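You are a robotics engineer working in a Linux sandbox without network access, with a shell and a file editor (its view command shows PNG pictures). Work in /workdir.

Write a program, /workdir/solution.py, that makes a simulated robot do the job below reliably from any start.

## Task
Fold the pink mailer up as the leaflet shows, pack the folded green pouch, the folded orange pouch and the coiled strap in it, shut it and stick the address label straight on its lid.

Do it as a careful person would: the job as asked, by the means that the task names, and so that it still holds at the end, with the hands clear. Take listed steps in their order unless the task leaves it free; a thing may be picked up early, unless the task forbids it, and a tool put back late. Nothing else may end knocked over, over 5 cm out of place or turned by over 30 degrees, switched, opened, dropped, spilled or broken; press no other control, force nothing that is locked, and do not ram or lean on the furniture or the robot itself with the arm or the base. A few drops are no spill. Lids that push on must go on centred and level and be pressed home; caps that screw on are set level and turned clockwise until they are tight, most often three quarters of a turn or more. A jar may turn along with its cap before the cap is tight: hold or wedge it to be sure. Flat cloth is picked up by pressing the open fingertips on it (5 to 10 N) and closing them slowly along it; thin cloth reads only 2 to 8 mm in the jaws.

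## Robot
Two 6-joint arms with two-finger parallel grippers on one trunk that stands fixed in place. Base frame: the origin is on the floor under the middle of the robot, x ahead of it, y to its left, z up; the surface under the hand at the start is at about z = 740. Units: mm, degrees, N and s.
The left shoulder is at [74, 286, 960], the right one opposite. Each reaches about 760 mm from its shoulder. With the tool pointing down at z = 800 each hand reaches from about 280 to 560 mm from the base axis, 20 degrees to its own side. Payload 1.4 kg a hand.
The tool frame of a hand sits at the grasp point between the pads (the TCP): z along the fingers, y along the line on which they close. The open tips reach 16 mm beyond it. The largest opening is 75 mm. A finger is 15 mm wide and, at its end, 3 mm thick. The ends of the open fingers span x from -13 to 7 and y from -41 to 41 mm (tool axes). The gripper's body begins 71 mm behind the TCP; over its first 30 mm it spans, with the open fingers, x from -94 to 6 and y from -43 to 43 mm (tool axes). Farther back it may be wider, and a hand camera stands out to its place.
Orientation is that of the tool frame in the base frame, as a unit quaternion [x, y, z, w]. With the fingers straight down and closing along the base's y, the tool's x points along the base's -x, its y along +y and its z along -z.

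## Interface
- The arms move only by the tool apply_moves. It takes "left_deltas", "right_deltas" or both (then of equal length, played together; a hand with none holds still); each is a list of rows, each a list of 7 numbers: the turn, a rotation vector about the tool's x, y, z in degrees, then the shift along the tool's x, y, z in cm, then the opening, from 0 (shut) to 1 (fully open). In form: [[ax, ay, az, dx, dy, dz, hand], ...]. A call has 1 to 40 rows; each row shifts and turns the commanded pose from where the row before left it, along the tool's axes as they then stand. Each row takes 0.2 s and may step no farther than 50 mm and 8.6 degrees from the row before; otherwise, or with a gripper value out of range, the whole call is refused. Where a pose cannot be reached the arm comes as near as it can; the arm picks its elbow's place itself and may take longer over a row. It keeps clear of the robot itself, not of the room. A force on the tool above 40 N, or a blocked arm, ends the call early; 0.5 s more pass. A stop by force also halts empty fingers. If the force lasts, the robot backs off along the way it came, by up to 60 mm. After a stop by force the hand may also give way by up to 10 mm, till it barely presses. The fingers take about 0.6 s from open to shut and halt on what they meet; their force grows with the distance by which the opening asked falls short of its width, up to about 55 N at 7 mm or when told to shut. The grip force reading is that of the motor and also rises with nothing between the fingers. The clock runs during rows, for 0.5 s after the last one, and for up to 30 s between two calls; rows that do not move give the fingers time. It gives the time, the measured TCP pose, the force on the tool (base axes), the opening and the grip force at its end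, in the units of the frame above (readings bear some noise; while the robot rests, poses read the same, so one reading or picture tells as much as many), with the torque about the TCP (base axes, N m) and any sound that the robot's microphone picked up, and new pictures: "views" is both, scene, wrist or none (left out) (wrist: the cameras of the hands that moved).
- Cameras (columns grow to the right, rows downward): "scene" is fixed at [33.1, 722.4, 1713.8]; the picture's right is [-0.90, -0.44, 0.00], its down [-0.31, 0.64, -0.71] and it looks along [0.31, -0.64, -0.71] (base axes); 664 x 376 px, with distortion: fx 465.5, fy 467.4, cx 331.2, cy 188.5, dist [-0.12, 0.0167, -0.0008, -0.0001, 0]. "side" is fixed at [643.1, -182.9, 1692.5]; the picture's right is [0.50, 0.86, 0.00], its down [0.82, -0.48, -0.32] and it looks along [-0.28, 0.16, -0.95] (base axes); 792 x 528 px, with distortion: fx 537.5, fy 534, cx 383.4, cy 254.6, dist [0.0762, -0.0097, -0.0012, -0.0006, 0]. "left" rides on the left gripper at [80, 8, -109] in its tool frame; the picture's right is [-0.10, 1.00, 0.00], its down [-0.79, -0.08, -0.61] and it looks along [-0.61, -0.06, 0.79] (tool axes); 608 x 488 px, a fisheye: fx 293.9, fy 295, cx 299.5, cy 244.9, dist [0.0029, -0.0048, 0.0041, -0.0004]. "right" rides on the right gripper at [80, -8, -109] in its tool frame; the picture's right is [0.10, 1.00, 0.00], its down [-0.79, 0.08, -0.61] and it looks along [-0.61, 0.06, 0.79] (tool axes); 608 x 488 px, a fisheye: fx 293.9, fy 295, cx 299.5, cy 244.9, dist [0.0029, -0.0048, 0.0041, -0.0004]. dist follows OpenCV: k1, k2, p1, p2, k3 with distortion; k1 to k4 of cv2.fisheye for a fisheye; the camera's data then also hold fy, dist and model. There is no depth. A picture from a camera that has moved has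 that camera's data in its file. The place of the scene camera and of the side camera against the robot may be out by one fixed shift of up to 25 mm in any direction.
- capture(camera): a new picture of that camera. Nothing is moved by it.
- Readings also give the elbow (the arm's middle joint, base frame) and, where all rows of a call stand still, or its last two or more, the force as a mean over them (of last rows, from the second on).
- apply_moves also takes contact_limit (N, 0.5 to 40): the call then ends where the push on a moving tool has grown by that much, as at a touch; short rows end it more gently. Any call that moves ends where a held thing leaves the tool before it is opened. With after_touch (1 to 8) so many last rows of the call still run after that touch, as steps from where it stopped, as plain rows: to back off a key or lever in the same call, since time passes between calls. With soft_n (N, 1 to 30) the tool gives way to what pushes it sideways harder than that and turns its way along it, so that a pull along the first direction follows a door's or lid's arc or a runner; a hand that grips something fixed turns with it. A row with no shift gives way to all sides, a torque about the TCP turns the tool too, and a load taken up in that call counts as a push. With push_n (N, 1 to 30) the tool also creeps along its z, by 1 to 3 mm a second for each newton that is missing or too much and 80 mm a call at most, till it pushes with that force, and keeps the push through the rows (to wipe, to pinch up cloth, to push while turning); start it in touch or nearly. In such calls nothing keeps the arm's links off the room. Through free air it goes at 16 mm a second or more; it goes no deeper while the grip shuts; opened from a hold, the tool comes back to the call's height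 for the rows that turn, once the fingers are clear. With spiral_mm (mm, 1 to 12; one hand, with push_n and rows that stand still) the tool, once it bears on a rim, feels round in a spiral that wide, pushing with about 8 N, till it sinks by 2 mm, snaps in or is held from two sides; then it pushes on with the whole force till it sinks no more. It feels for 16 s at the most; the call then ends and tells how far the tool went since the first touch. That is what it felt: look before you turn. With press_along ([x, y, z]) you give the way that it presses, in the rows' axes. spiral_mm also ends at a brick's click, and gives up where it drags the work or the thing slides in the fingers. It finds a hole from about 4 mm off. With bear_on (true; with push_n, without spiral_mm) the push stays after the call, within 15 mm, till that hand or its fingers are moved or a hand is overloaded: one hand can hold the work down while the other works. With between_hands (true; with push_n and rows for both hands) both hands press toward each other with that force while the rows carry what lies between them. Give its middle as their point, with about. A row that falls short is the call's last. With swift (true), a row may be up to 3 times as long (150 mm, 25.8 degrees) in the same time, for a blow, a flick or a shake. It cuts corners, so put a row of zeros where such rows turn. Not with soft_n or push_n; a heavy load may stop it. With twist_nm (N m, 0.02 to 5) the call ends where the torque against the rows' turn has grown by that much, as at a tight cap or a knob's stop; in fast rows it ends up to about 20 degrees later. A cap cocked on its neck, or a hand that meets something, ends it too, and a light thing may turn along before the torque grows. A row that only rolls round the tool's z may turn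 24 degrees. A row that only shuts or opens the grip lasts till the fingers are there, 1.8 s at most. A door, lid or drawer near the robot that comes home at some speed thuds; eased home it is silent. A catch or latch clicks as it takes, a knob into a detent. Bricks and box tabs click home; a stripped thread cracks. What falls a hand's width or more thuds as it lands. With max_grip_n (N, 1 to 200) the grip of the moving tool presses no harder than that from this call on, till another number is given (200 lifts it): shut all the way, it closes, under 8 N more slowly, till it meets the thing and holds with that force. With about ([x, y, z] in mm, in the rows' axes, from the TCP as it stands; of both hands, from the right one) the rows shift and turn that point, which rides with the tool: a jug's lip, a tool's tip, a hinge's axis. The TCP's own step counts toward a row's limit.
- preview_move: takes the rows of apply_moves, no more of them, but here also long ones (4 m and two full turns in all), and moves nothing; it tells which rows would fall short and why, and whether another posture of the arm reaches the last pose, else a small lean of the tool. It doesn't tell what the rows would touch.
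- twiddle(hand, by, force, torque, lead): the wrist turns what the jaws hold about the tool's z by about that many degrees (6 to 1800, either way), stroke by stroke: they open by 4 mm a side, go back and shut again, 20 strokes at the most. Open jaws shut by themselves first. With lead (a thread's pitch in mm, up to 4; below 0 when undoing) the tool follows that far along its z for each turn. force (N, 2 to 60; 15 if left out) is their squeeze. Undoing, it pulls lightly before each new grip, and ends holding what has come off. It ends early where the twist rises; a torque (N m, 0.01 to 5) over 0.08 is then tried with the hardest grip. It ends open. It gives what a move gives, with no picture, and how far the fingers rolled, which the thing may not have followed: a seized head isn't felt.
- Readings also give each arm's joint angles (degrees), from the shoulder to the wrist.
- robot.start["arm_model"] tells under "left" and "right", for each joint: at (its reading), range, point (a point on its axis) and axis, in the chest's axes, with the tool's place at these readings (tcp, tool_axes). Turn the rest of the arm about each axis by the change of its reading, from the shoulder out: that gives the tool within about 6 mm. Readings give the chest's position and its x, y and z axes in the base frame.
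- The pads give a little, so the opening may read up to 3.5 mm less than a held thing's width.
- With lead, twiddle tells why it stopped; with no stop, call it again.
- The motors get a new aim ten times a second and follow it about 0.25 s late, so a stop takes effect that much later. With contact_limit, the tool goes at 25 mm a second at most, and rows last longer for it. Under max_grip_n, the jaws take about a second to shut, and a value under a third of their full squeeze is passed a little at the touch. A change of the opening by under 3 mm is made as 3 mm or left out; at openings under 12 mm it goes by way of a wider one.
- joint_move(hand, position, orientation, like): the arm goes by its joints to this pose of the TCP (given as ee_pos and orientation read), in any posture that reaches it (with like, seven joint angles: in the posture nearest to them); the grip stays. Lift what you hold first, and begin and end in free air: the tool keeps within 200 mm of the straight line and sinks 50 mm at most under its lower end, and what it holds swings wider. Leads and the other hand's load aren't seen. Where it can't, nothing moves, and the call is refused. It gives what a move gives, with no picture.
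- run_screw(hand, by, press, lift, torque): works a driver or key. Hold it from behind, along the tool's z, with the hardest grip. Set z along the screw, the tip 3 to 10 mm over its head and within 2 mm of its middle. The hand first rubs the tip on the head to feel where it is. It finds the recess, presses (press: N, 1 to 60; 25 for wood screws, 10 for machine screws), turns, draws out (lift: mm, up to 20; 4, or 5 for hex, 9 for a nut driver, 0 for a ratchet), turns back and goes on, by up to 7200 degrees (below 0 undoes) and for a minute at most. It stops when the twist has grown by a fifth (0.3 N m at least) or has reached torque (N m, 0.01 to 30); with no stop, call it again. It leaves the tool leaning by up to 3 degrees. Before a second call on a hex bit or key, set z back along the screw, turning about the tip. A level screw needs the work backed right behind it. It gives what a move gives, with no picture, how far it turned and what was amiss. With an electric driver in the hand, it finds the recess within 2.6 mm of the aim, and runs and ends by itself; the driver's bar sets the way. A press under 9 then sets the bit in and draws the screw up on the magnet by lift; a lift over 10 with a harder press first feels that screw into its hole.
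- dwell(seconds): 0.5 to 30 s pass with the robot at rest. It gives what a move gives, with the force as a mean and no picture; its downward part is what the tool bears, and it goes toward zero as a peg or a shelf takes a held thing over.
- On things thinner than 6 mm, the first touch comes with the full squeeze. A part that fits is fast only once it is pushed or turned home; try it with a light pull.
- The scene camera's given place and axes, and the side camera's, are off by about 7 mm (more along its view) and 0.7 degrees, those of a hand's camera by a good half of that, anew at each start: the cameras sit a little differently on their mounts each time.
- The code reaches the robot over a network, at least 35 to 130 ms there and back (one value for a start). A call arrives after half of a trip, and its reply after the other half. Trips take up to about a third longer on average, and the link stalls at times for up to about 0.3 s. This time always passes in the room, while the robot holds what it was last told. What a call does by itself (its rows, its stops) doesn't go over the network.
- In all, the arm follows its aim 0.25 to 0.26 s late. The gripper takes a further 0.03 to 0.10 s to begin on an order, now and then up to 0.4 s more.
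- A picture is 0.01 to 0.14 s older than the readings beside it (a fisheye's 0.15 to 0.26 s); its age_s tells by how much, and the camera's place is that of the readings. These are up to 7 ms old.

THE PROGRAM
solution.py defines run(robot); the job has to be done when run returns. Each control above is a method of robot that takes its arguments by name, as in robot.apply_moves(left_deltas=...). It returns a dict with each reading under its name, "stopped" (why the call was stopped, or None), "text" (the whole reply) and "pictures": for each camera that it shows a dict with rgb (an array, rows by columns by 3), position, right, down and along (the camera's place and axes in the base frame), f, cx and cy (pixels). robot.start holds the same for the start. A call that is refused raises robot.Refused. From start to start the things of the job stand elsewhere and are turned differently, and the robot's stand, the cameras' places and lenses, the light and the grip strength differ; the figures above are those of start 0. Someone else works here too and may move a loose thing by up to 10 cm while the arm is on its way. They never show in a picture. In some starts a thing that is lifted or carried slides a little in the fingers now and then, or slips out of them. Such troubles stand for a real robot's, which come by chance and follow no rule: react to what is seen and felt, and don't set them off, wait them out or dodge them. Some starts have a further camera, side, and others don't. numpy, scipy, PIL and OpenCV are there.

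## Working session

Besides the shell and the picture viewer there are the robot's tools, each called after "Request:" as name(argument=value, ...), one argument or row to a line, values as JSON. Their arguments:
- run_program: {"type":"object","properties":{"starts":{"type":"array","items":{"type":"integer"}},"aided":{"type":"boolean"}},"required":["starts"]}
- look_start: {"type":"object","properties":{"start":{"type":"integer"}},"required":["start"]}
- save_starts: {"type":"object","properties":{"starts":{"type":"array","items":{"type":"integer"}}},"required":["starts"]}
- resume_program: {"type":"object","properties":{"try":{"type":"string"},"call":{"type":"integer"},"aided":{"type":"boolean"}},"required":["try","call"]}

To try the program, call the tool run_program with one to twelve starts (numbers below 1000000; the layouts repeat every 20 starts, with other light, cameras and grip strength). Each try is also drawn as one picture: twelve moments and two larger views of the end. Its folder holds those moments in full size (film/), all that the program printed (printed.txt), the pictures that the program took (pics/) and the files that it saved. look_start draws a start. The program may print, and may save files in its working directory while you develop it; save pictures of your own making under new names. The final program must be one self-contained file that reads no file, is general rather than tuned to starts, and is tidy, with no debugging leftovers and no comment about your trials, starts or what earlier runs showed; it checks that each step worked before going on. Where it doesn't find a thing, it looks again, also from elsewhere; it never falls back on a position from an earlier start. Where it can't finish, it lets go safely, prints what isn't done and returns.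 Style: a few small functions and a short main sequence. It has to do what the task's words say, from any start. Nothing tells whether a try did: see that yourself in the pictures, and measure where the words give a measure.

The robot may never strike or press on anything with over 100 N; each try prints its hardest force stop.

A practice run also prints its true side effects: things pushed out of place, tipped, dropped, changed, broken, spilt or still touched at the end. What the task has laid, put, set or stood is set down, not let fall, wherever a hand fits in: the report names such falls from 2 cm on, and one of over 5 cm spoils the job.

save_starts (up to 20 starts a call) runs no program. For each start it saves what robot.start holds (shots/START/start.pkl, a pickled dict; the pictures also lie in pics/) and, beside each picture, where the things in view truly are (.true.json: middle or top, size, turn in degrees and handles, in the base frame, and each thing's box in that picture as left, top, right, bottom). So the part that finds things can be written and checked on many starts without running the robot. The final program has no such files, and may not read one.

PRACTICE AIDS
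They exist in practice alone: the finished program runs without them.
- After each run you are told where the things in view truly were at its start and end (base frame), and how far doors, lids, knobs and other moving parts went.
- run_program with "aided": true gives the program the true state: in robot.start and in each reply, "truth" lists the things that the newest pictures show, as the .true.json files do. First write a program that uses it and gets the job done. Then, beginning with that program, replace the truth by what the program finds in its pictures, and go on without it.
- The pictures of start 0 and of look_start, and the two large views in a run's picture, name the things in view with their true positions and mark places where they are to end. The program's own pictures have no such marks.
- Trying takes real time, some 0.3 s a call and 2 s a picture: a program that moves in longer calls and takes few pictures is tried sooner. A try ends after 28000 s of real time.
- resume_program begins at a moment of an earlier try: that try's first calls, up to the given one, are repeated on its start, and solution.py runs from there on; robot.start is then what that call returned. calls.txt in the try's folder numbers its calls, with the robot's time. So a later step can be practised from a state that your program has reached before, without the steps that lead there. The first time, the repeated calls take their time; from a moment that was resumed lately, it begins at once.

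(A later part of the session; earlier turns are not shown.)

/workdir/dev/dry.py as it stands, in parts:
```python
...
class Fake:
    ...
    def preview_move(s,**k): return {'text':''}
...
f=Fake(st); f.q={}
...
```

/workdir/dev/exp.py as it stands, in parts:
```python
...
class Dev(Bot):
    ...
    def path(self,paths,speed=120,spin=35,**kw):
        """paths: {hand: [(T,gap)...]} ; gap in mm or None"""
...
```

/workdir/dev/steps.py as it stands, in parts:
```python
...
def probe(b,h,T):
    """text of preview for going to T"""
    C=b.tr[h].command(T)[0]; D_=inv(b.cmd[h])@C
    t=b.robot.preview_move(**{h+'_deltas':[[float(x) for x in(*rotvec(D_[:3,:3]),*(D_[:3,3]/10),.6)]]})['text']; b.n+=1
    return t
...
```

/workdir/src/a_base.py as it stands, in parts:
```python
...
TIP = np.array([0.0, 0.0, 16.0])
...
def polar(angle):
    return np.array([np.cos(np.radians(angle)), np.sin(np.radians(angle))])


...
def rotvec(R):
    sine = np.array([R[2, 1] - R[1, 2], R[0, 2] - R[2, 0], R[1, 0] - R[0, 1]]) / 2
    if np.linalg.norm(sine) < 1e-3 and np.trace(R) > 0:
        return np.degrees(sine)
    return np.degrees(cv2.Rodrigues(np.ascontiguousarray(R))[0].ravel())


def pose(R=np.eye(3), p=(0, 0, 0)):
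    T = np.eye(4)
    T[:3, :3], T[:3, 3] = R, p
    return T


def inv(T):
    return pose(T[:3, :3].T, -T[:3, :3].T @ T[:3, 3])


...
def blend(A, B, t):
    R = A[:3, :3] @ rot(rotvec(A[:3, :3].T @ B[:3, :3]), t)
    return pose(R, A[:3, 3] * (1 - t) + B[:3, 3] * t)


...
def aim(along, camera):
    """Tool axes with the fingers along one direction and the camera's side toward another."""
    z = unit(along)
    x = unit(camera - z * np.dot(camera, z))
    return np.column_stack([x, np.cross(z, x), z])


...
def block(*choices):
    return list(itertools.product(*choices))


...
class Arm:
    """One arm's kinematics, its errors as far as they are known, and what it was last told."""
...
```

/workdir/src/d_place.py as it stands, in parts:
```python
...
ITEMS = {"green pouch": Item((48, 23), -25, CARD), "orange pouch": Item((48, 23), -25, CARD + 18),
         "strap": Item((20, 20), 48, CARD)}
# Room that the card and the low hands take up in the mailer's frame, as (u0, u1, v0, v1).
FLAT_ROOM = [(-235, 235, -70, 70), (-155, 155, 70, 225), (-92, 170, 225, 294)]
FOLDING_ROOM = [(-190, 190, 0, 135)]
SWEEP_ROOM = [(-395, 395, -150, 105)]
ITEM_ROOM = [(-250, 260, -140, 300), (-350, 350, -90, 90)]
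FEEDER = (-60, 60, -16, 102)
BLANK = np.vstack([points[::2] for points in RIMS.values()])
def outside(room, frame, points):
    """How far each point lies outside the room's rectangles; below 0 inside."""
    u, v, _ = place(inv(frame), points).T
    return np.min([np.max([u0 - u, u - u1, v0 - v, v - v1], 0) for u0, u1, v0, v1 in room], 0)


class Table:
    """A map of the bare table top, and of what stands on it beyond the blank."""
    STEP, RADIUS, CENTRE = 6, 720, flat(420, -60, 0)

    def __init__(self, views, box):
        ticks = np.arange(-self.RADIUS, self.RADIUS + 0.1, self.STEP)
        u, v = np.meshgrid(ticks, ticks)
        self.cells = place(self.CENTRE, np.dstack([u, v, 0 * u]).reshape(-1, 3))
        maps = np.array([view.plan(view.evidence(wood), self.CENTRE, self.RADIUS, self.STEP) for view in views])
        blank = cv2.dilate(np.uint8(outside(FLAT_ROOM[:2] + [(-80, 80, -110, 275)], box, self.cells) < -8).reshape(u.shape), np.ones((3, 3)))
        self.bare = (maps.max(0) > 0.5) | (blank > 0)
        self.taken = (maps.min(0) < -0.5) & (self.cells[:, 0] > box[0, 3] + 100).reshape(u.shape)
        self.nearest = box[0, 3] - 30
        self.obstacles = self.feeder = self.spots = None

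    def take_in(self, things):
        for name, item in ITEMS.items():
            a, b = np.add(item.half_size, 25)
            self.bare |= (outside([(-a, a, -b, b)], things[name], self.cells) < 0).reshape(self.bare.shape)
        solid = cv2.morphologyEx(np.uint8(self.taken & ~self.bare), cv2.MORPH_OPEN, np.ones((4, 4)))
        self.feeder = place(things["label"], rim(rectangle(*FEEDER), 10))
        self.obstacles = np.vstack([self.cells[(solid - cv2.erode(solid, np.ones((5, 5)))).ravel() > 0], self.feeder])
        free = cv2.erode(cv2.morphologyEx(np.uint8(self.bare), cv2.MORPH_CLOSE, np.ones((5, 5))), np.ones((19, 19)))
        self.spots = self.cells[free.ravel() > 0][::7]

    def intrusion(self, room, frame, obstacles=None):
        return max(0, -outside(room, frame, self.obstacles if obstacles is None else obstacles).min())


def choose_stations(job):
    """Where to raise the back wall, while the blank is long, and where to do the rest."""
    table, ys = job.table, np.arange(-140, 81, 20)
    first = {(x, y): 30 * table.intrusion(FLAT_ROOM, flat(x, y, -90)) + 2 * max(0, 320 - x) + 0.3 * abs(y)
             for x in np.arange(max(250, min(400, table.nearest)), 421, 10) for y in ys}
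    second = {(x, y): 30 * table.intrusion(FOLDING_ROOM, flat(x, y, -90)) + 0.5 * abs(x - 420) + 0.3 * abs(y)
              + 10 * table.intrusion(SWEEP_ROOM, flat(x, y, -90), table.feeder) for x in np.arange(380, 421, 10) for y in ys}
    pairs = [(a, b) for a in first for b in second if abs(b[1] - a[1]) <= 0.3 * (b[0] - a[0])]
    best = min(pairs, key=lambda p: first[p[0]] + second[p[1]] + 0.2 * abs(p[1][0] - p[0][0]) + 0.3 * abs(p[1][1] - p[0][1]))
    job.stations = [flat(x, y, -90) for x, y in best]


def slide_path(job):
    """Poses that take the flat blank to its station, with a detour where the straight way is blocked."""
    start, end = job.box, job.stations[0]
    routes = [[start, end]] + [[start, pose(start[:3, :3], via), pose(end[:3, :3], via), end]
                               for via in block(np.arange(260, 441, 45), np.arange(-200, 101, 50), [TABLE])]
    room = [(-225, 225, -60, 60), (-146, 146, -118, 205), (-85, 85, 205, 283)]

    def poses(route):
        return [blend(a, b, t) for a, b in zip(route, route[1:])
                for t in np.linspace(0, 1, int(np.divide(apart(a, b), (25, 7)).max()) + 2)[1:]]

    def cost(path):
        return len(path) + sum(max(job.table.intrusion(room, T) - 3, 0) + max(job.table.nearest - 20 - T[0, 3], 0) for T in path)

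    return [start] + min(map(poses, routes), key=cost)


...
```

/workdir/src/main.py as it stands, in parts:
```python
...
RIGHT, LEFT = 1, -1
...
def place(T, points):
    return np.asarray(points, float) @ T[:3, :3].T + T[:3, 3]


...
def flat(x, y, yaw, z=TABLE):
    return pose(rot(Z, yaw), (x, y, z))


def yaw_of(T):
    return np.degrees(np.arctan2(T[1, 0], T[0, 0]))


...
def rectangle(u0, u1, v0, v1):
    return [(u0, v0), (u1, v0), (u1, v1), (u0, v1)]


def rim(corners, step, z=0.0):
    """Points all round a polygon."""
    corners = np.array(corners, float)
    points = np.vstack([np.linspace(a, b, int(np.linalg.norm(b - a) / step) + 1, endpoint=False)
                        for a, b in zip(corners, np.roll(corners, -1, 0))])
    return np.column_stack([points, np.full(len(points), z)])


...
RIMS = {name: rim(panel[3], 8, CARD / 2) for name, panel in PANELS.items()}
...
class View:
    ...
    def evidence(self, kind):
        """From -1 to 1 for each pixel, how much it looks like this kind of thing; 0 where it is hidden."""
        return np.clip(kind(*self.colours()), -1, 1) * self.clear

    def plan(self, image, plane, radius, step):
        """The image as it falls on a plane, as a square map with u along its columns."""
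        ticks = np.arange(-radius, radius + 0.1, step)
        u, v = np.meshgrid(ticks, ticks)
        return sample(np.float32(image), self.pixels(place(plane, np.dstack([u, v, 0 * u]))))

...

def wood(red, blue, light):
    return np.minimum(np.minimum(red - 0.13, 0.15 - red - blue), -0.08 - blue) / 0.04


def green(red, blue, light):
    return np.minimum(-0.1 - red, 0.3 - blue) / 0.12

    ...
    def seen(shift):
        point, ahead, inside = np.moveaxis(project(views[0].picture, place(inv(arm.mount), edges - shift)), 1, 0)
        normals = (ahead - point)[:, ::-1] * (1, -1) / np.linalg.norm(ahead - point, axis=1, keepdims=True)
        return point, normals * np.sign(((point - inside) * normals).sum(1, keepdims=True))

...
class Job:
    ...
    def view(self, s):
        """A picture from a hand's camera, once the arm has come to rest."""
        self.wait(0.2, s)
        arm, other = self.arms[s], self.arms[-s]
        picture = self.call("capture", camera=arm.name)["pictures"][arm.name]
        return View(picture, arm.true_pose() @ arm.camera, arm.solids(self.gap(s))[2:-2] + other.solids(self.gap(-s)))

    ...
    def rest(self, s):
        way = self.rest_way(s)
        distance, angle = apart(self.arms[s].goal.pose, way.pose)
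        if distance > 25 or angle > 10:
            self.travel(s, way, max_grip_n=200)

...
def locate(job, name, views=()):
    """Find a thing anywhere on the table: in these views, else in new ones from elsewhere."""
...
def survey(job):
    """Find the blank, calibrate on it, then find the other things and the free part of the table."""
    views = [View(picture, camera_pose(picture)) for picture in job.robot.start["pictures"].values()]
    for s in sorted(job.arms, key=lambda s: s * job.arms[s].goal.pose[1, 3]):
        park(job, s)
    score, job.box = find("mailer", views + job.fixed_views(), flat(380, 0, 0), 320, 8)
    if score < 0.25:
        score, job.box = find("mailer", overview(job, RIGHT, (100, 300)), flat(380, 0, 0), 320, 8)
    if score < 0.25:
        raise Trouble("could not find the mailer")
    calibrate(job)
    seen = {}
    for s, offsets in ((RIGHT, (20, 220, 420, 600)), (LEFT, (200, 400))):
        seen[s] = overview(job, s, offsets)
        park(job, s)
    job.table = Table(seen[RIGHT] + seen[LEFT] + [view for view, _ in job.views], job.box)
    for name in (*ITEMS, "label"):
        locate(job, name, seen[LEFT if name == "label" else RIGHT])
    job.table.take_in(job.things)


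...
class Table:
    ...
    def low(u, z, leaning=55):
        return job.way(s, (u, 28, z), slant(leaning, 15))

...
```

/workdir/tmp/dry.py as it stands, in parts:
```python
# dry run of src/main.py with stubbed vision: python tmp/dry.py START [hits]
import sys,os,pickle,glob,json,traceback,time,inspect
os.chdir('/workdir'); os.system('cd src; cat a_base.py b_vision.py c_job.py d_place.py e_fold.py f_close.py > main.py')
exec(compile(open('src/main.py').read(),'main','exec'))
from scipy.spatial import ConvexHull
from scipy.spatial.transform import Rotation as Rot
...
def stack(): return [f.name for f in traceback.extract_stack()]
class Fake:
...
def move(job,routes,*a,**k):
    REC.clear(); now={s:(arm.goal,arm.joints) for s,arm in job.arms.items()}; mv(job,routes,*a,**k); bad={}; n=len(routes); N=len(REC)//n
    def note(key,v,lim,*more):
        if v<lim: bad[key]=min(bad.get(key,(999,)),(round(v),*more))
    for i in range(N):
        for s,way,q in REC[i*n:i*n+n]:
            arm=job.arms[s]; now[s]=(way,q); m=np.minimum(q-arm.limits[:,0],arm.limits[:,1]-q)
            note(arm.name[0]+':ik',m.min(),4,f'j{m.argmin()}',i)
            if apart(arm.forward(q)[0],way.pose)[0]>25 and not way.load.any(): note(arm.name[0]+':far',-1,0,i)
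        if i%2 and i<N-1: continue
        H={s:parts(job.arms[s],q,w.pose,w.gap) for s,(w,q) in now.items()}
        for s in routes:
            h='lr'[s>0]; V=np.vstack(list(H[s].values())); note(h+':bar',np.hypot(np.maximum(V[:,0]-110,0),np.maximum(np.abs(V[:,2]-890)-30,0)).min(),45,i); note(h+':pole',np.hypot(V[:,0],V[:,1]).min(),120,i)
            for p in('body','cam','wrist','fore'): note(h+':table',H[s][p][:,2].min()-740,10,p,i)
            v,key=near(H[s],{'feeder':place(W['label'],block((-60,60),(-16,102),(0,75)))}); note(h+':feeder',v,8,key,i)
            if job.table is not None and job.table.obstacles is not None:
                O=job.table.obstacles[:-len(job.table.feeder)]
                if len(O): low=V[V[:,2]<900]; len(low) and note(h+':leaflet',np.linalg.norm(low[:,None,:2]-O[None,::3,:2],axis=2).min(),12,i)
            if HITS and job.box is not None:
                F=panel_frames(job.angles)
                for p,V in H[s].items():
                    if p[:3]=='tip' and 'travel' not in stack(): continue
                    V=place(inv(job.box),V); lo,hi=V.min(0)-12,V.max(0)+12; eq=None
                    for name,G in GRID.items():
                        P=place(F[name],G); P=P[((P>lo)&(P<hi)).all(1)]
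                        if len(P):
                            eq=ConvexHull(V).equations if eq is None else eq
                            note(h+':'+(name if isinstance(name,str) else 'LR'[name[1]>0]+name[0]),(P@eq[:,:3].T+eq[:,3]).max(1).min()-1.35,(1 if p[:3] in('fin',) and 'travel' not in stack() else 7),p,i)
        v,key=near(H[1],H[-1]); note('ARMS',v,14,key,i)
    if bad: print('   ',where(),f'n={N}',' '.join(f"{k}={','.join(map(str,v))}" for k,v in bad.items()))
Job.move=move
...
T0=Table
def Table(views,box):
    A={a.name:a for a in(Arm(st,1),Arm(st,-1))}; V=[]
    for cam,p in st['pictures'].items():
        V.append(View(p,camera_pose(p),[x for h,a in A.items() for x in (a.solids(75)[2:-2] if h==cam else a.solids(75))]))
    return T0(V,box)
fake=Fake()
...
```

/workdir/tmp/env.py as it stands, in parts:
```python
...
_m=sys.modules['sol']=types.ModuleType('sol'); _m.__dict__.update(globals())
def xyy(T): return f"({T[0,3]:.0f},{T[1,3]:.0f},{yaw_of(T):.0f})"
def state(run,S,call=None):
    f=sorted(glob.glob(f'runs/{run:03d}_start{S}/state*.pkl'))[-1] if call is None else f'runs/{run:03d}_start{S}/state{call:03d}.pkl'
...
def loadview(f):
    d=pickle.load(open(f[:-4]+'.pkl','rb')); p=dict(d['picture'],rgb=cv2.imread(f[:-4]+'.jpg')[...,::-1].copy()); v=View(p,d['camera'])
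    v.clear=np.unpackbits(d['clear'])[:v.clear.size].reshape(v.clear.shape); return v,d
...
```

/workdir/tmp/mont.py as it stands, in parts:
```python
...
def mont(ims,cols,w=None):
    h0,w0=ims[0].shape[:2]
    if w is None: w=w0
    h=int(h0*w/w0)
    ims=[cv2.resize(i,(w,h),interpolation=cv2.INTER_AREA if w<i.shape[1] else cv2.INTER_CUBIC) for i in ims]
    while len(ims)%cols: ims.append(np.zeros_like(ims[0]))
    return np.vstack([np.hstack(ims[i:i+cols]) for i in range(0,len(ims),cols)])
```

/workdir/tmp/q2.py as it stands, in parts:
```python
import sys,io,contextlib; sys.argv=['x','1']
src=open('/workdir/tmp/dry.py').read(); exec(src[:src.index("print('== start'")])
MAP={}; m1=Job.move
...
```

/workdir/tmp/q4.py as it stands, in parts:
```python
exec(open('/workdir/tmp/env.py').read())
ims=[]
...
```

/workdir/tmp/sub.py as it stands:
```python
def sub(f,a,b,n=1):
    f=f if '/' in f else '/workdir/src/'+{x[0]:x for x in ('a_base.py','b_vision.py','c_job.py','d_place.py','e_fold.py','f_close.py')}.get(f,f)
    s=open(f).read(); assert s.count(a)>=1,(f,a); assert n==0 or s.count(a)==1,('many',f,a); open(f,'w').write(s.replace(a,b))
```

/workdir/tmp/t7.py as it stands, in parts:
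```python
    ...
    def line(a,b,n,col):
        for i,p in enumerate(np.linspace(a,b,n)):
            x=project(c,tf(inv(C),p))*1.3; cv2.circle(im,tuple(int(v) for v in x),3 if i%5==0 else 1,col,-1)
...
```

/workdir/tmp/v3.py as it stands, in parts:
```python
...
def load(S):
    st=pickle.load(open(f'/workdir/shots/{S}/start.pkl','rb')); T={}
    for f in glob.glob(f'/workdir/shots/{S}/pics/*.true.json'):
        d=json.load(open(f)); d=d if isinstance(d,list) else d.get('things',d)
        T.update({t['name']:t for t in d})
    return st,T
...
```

View /workdir/tmp/o.png

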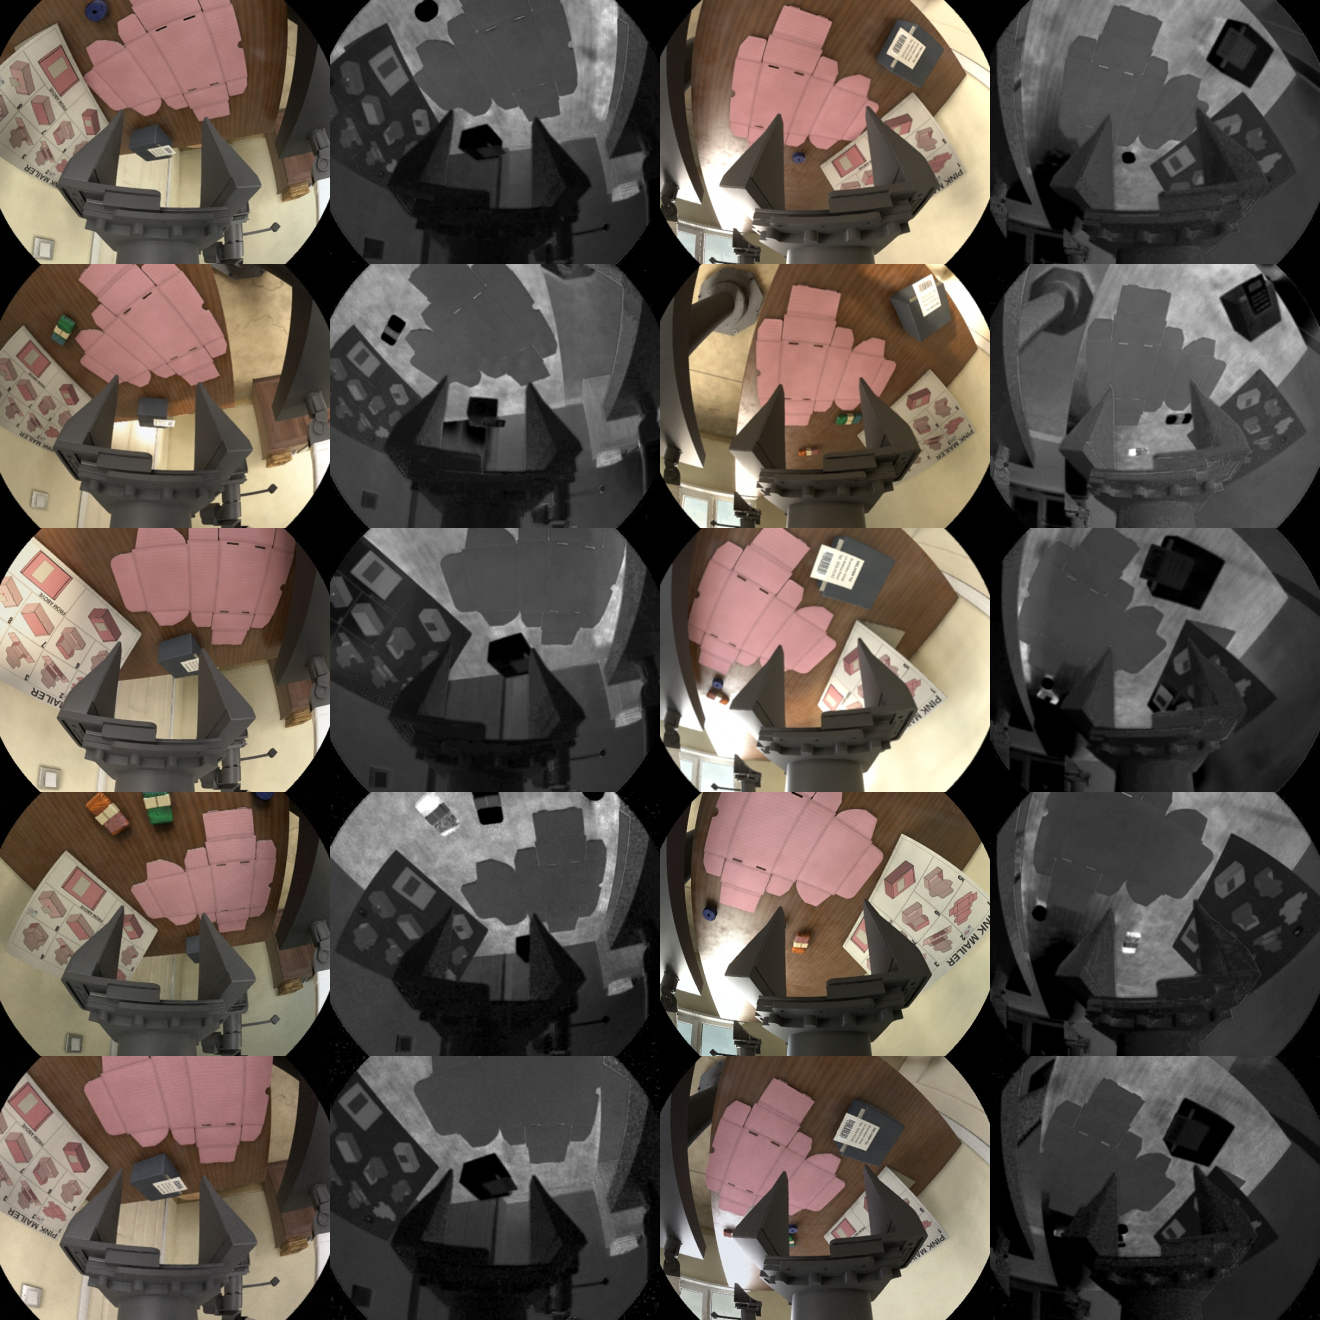

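```bash
cd /workdir; python3 - <<'EOF'
import sys; sys.path.insert(0,'tmp')
from sub import sub
sub('b','''def wood(red, blue, light):
    return np.minimum(np.minimum(red - 0.13, 0.15 - red - blue), -0.08 - blue) / 0.04
''','''def wood(red, blue, light):
    """The table top: the warmest colour that fills much of the picture."""
    warm = red - blue
    usual = np.percentile(warm[(light > 3.4) & (warm > 0.25)], 85)
    return np.minimum(warm - max(0.76 * usual, 0.42), 0.15 - red - blue) / 0.04
''')
s=open('src/d_place.py').read()
a=s.index('# Room that the card'); b=s.index('FEEDER = ')
s=s[:a]+'''# Room that the card and the low hands take up in the mailer's frame, as (u0, u1, v0, v1).
FLAT_ROOM = [(-270, 270, -70, 105), (-155, 155, 105, 225), (-92, 250, 225, 298)]
FOLDING_ROOM = [(-400, 400, -200, 108), (-280, 280, 108, 205)]
ITEM_ROOM = [(-250, 250, -140, 305), (-390, 390, -30, 115)]
'''+s[b:]
a=s.index('class Table:'); b=s.index('def slide_path')
s=s[:a]+'''class Table:
    """A map of the table top: its near edge, what stands on it, and the spots that are free."""
    STEP, RADIUS, CENTRE = 6, 720, flat(420, -60, 0)

    def __init__(self, views, box, things):
        ticks = np.arange(-self.RADIUS, self.RADIUS + 0.1, self.STEP)
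        cells = place(self.CENTRE, np.dstack([*np.meshgrid(ticks, ticks), np.zeros((len(ticks),) * 2)]))
        maps = np.array([view.plan(view.evidence(wood), self.CENTRE, self.RADIUS, self.STEP) for view in views])
        bare = np.uint8(maps.max(0) > 0.5)
        covered = [place(box, points) for points in RIMS.values()]
        covered += [place(things[name], rim(rectangle(-a, a, -b, b), 50)) for name, ((a, b), *_) in ITEMS.items()]
        for points in covered:
            corners = [np.int32((points - cells[0, 0])[:, :2] / self.STEP + 0.5)]
            cv2.polylines(cv2.fillPoly(bare, corners, 1), corners, True, 1, 5)
        xs, across = cells[0, :, 0], np.abs(cells[:, 0, 1] - box[1, 3] + 100) < 300
        self.edge = xs[(xs < box[0, 3]) & (bare[across].mean(0) < 0.5)].max()
        solid = np.uint8((maps.min(0) < -0.5) & (bare == 0) & (xs > box[0, 3] + 100))
        solid = cv2.morphologyEx(solid, cv2.MORPH_OPEN, np.ones((5, 5)))
        self.feeder = place(things["label"], rim(rectangle(*FEEDER), 10))
        self.obstacles = np.vstack([cells[solid > cv2.erode(solid, np.ones((5, 5)))], self.feeder])
        free = cv2.erode(cv2.morphologyEx(bare, cv2.MORPH_CLOSE, np.ones((5, 5))), np.ones((19, 19)))
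        self.spots = cells[(free > 0) & (xs > self.edge + 60)][::7]

    def intrusion(self, room, frame):
        return max(0, -outside(room, frame, self.obstacles).min())


def choose_stations(job):
    """Where to raise the back wall, while the blank is long, and where to do the rest."""
    table, ys = job.table, np.arange(-180, 61, 15)
    first = {(x, y): 30 * table.intrusion(FLAT_ROOM, flat(x, y, -90)) + 30 * max(0, table.edge + 85 - x) + 2 * max(0, 320 - x)
             for x in np.arange(255, 406, 10) for y in ys}
    second = {(x, y): 20 * table.intrusion(FOLDING_ROOM, flat(x, y, -90)) + 30 * max(0, table.edge + 95 - x) + abs(x - 410)
              for x in np.arange(385, 426, 10) for y in ys}
    pairs = [(a, b) for a in first for b in second if abs(b[1] - a[1]) <= 0.3 * (b[0] - a[0])]
    best = min(pairs, key=lambda p: first[p[0]] + second[p[1]] + 0.3 * (p[1][0] - p[0][0] + abs(p[0][1]) + abs(p[1][1])))
    job.stations = [flat(x, y, -90) for x, y in best]


'''+s[b:]
s=s.replace("max(job.table.nearest - 20 - T[0, 3], 0)","max(job.table.edge + 70 - T[0, 3], 0)")
open('src/d_place.py','w').write(s)
sub('c','''    job.table = Table(seen[RIGHT] + seen[LEFT] + [view for view, _ in job.views], job.box)
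    for name in (*ITEMS, "label"):
        locate(job, name, seen[LEFT if name == "label" else RIGHT])
    job.table.take_in(job.things)
''','''    for name in (*ITEMS, "label"):
        locate(job, name, seen[LEFT if name == "label" else RIGHT])
    job.table = Table(seen[RIGHT] + seen[LEFT] + [view for view, _ in job.views], job.box, job.things)
''')
EOF
cat >> tmp/env.py <<'EOF'
def surveyed(run,S):
    fs=sorted(glob.glob(f'runs/{run:03d}_start{S}/state*.pkl')); job=pickle.load(open(fs[2],'rb'))[0]; n=int(fs[2][-7:-4])
    V=[loadview(f)[0] for f in sorted(glob.glob(f'runs/{run:03d}_start{S}/v*.jpg')) if 41<int(f.split('/v')[-1][:3])<=n]
    job.table=Table(V+[v for v,_ in job.views],job.box,job.things); return job
EOF
cat > tmp/maps.py <<'EOF'
exec(open('/workdir/tmp/env.py').read())
ims=[]
for a in sys.argv[1:]:
    run,S=map(int,a.split(':')); job=surveyed(run,S); t=job.table
    im=np.zeros((250,380,3),np.uint8); px=lambda P:np.int32(np.c_[(600-np.atleast_2d(P)[:,1])/3.5,(950-np.atleast_2d(P)[:,0])/3.5])
    def dots(P,c,r=0):
        for p in px(P): cv2.rectangle(im,tuple(p),tuple(p+1),c,-1) if not r else cv2.circle(im,tuple(p),r,c,-1)
    dots(t.obstacles,(255,255,255)); dots(t.spots,(50,100,140)); cv2.line(im,*map(tuple,px(np.array([[t.edge,600],[t.edge,-700]]))),(0,0,255))
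    choose_stations(job)
    for T,c in((job.box,(255,100,255)),(job.stations[0],(0,255,255))): dots(place(T,BLANK)[::2],c)
    for r in FOLDING_ROOM: cv2.polylines(im,[px(place(job.stations[1],rim(rectangle(*r),50)))],True,(255,200,0))
    for n,c in zip(ITEMS,((0,255,0),(0,140,255),(255,80,0))):
        a_,b_=ITEMS[n].half_size; cv2.fillPoly(im,[px(place(job.things[n],rim(rectangle(-a_,a_,-b_,b_),50)))],c)
    cv2.putText(im,f'{S} '+' '.join(xyy(T)[:-5] for T in job.stations)+f' {t.intrusion(FLAT_ROOM,job.stations[0]):.0f} {t.intrusion(FOLDING_ROOM,job.stations[1]):.0f} e{t.edge:.0f}',(2,245),0,.45,(255,255,255)); ims.append(im)
cv2.imwrite('tmp/o.png',mont(ims,4))
EOF
python3 tmp/maps.py 69:0 69:1 69:2 69:3 69:4 69:5 69:6 69:7 69:8 69:9
```

```text
(no output)
```

View /workdir/tmp/o.png

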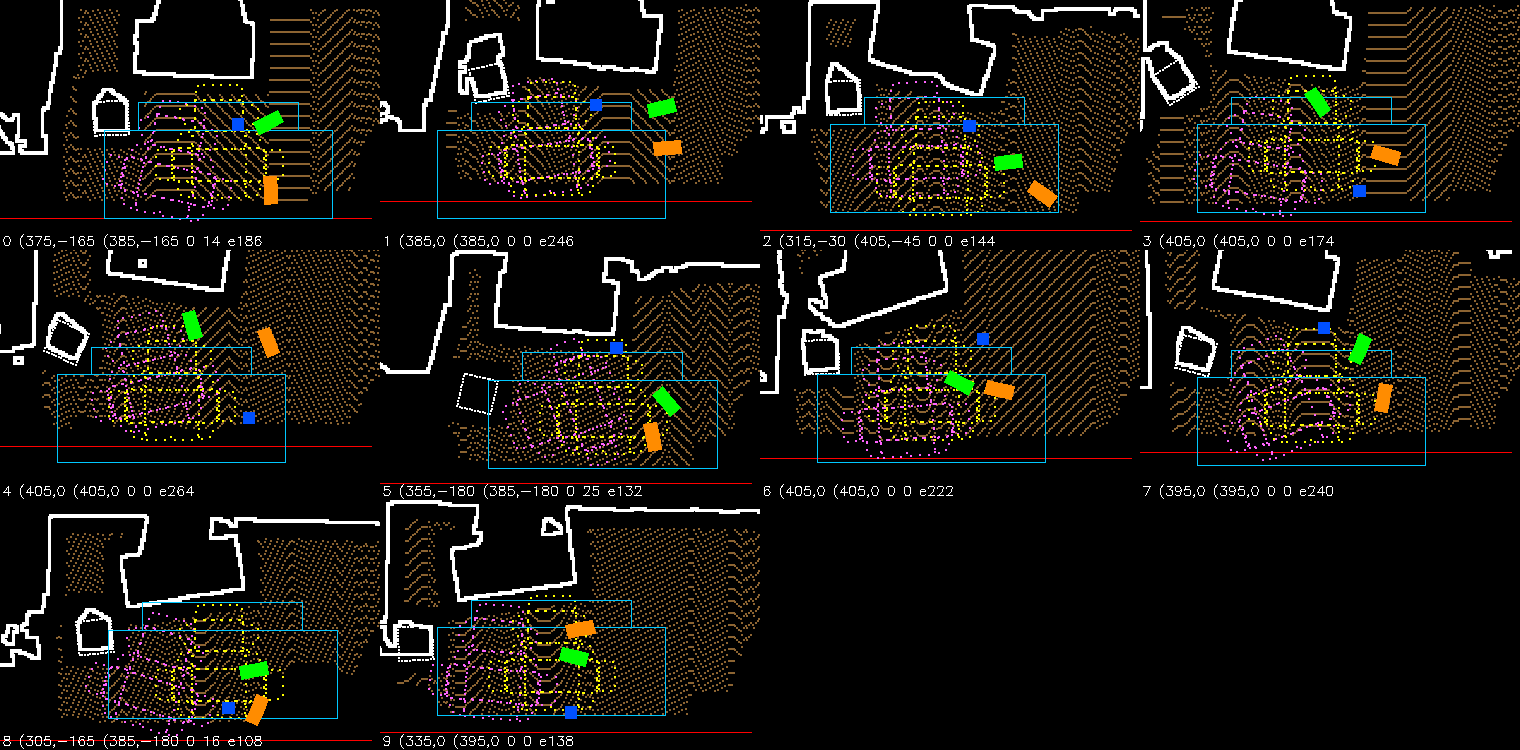

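```bash
cd /workdir; python3 - <<'EOF'
import sys; sys.path.insert(0,'tmp')
from sub import sub
sub('/workdir/tmp/dry.py','''import sys,os,pickle,glob,json,traceback,time,inspect
os.chdir('/workdir'); os.system('cd src; cat a_base.py b_vision.py c_job.py d_place.py e_fold.py f_close.py > main.py')
exec(compile(open('src/main.py').read(),'main','exec'))
''','''exec(open('/workdir/tmp/env.py').read())
import traceback,inspect
''')
sub('/workdir/tmp/dry.py','''def xyy(T): return f"({T[0,3]:.0f},{T[1,3]:.0f},{yaw_of(T):.0f})"
''','''RUN=[int(f[5:8]) for f in sorted(glob.glob(f'runs/*_start{S}/state000.pkl')) if len(glob.glob(f[:-7]+'*.pkl'))>2]
SJ=surveyed(RUN[0],S) if RUN else None
if SJ: W=dict(SJ.things,mailer=SJ.box)
''')
sub('/workdir/tmp/dry.py','''def Table(views,box):
''','''def Table(views,box,things):
    if SJ: return SJ.table
''')
sub('/workdir/tmp/dry.py','return T0(V,box)','return T0(V,box,things)')
sub('/workdir/tmp/dry.py',"note('ARMS',v,14,key,i)","note('ARMS',v,14 if VERB else 4,key,i)")
sub('/workdir/tmp/dry.py',"H[s][p][:,2].min()-740,10,p,i)","H[s][p][:,2].min()-740,10 if VERB else 3,p,i)")
sub('/workdir/tmp/dry.py',"if bad: print(","if bad and 'wait' not in stack(): print(")
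sub('/workdir/tmp/dry.py',"if len(O): low=V[V[:,2]<900];","O=O[np.linalg.norm(O[:,None]-job.table.feeder[None],axis=2).min(1)>90]\n                if len(O): low=V[V[:,2]<900]; low=low-X*(low[:,2:]-740)*.3;")
EOF
for s in 0 5 8; do python3 tmp/dry.py $s 2>&1 | cut -c1-200 ; done
```

```text
== start 0 {'green pouch': '(522,-340,118)', 'orange pouch': '(284,-347,-178)', 'strap': '(514,-232,0)', 'label': '(495,211,-88)', 'mailer': '(314,15,-102)'}
stations (375,-165,-90) (385,-165,-90)
  68 58 set_aside orange pouch (314,15,-102)
set the orange pouch aside: no grip on the orange pouch is within reach
    let_go:789 n=8 r:ik=4,j3,7
    let_go:791 n=1 r:ik=4,j3,0
    let_go:789 n=8 l:ik=4,j3,7
    let_go:791 n=1 l:ik=4,j3,0
  81 68 set_aside orange pouch (314,15,-102)
set the orange pouch aside: no grip on the orange pouch is within reach
  81 72 set_aside orange pouch (314,15,-102)
set the orange pouch aside: no grip on the orange pouch is within reach
Stopped: could not set the orange pouch aside. Not done: make room, fold walls, fold sides, pack, close mailer, label mailer.
time 82 calls 78 cpu 3
== start 5 {'green pouch': '(420,-402,40)', 'orange pouch': '(296,-354,10)', 'strap': '(607,-227,0)', 'label': '(406,270,-103)', 'mailer': '(417,-116,19)'}
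stations (355,-180,-90) (385,-180,-90)
  66 58 set_aside green pouch (417,-116,19)
   -> (414,-630,167)
  79 70 set_aside orange pouch (417,-116,19)
   -> (296,-354,-146)
  92 82 set_aside orange pouch (417,-116,19)
   -> (296,-354,-134)
 103 94 set_aside orange pouch (417,-116,19)
   -> (296,-354,-134)
Stopped: could not set the orange pouch aside. Not done: make room, fold walls, fold sides, pack, close mailer, label mailer.
    let_go:789 n=8 l:ik=4,j3,7
    let_go:791 n=1 l:ik=4,j3,0
    let_go:793 n=17 l:ik=-15,j3,16
    rest:756>travel:716 n=9 l:ik=-7,j3,0
time 129 calls 115 cpu 2
== start 8 {'green pouch': '(353,-289,101)', 'orange pouch': '(215,-301,157)', 'strap': '(222,-199,0)', 'label': '(430,265,-84)', 'mailer': '(270,77,-107)'}
stations (305,-165,-90) (385,-180,-90)
  68 58 set_aside orange pouch (270,77,-107)
set the orange pouch aside: no grip on the orange pouch is within reach
    let_go:789 n=8 r:ik=4,j3,7
    let_go:791 n=1 r:ik=4,j3,0
    let_go:789 n=8 l:ik=4,j3,7
    let_go:791 n=1 l:ik=4,j3,0
  81 68 set_aside orange pouch (270,77,-107)
set the orange pouch aside: no grip on the orange pouch is within reach
  82 72 set_aside orange pouch (270,77,-107)
set the orange pouch aside: no grip on the orange pouch is within reach
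Stopped: could not set the orange pouch aside. Not done: make room, fold walls, fold sides, pack, close mailer, label mailer.
time 83 calls 78 cpu 2
```

```bash
cd /workdir; cat src/a_base.py > solution.py; cat >> solution.py <<'EOF'

import pickle
def run(robot):
    arm = Arm(robot.start, 1); out = []
    for y, ln, br, z in block((0, -120, -220, -300, -400), (-15, 0, 15, 32), (180, 225, 270), (0, 80)):
        cam = np.r_[polar(br), 0]; R = aim(-Z * polar(ln)[0] - X * 0 - (cam if br != 270 else -X) * polar(ln)[1], cam)
        Ts = [pose(R, np.array([x, y, 745 + z]) - R @ TIP) for x in np.arange(380, 130, -8.0)]
        last, rows = arm.command, []
        for T in [blend(arm.command, Ts[0], 0.5)] + Ts:
            d = inv(last) @ T; last = T
            rows.append([float(x) for x in (*rotvec(d[:3, :3]), *d[:3, 3] / 10, 1)])
        out.append((y, ln, br, z, Ts, robot.preview_move(right_deltas=rows)["text"]))
    pickle.dump(out, open("probe.pkl", "wb"))
EOF
```

```text
(no output)
```

Request:
run_program(
  starts=[1],
  aided=true,
)

```text
start 1: the program ran to its end; ended at 9 s after 120 calls; force stops 0; side effects: none; picture: runs/070_start1/film.png
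truly, at the start (base frame, mm): pink mailer middle [390.0, 30.0, 741.0], turned -79.0 degrees; folded green pouch middle [590.0, -368.0, 749.0], turned -75.0 degrees; pink mailer inside top [394.0, 31.0, 743.0], turned -79.0 degrees; folded orange pouch middle [447.0, -394.0, 749.0], turned 95.0 degrees; coiled strap middle [584.0, -140.0, 749.0], turned -96.0 degrees; address label middle [617.0, 230.0, 815.0], turned -74.0 degrees; pink mailer left inner wall middle [353.0, 220.0, 741.0], turned to 0.0 degrees (shut 90.0, open 0.0); pink mailer left wall top middle [359.0, 188.0, 741.0], turned to 0.0 degrees (shut 90.0, open 0.0); pink mailer left outer wall middle [366.0, 154.0, 741.0], turned to -0.0 degrees (shut 90.0, open 0.0); pink mailer left front ear middle [283.0, 129.0, 741.0], turned to -0.0 degrees (shut 90.0, open 0.0); pink mailer left back ear middle [452.0, 162.0, 741.0], turned to 0.0 degrees (shut 90.0, open 0.0); pink mailer left lid wing middle [539.0, 168.0, 741.0], turned to 0.0 degrees (shut 90.0, open 0.0)
truly, at the end (base frame, mm): pink mailer middle [390.0, 30.0, 741.0], turned -79.0 degrees; folded green pouch middle [590.0, -368.0, 749.0], turned -75.0 degrees; pink mailer inside top [394.0, 31.0, 743.0], turned -79.0 degrees; folded orange pouch middle [447.0, -394.0, 749.0], turned 95.0 degrees; coiled strap middle [584.0, -140.0, 749.0], turned -96.0 degrees; address label middle [617.0, 230.0, 815.0], turned -74.0 degrees; pink mailer left inner wall middle [353.0, 220.0, 741.0], turned to 0.0 degrees (shut 90.0, open 0.0); pink mailer left wall top middle [359.0, 188.0, 741.0], turned to 0.0 degrees (shut 90.0, open 0.0); pink mailer left outer wall middle [366.0, 154.0, 741.0], turned to -0.0 degrees (shut 90.0, open 0.0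); pink mailer left front ear middle [283.0, 129.0, 741.0], turned to -0.0 degrees (shut 90.0, open 0.0); pink mailer left back ear middle [452.0, 162.0, 741.0], turned to 0.0 degrees (shut 90.0, open 0.0); pink mailer left lid wing middle [539.0, 168.0, 741.0], turned to 0.0 degrees (shut 90.0, open 0.0)
truly, parts that move: pink mailer left inner wall turns from 90 (shut) to 0 (open) degrees: 0 at the start, 0 to 0 on the way, 0 at the end; pink mailer left wall top turns from 90 (shut) to 0 (open) degrees: 0 at the start, 0 to 0 on the way, 0 at the end; pink mailer left outer wall turns from 90 (shut) to 0 (open) degrees: -0 at the start, -0 to -0 on the way, -0 at the end; pink mailer left front ear turns from 90 (shut) to 0 (open) degrees: -0 at the start, -0 to -0 on the way, -0 at the end; pink mailer left back ear turns from 90 (shut) to 0 (open) degrees: 0 at the start, 0 to 0 on the way, 0 at the end; pink mailer left lid wing turns from 90 (shut) to 0 (open) degrees: 0 at the start, 0 to 0 on the way, 0 at the end
```

```bash
cd /workdir; python3 -c "
import pickle
o=pickle.load(open('runs/070_start1/probe.pkl','rb'))
for k in (0,14,60,85): print(o[k][:4],o[k][5][:900]); print()
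"
```

```text
(0, -15, 180, 0) right hand would fall short: row 31, 32, 33 (row 31: the arm would meet the robot's body; short by 9.0 mm and 0.0 degrees; no clear posture reaches the last pose from here)

(0, 15, 225, 0) right hand would fall short: row 18, 19, 20, 21, 22, 23, 24, 25, 26, 27, 28, 29, 30, 31, 32, 33 (row 18: the arm would meet the robot's body; short by 8.0 mm and 0.0 degrees; no clear posture reaches the last pose from here)

(-220, 15, 180, 0) right hand would fall short: row 13, 14, 15, 16, 17, 18, 19, 20, 21, 22, 23, 24, 25, 26, 27, 28, 29, 30, 31, 32, 33 (row 13: the arm would meet the robot's body; short by 7.0 mm and 0.0 degrees; no clear posture reaches the last pose from here)

(-300, 15, 180, 80) right hand would fall short: row 18, 19, 20, 21, 22, 23, 24, 25, 26, 27, 28, 29, 30, 31, 32, 33 (row 18: the arm would meet the robot's body; short by 6.0 mm and 0.0 degrees; no clear posture reaches the last pose from here)
```

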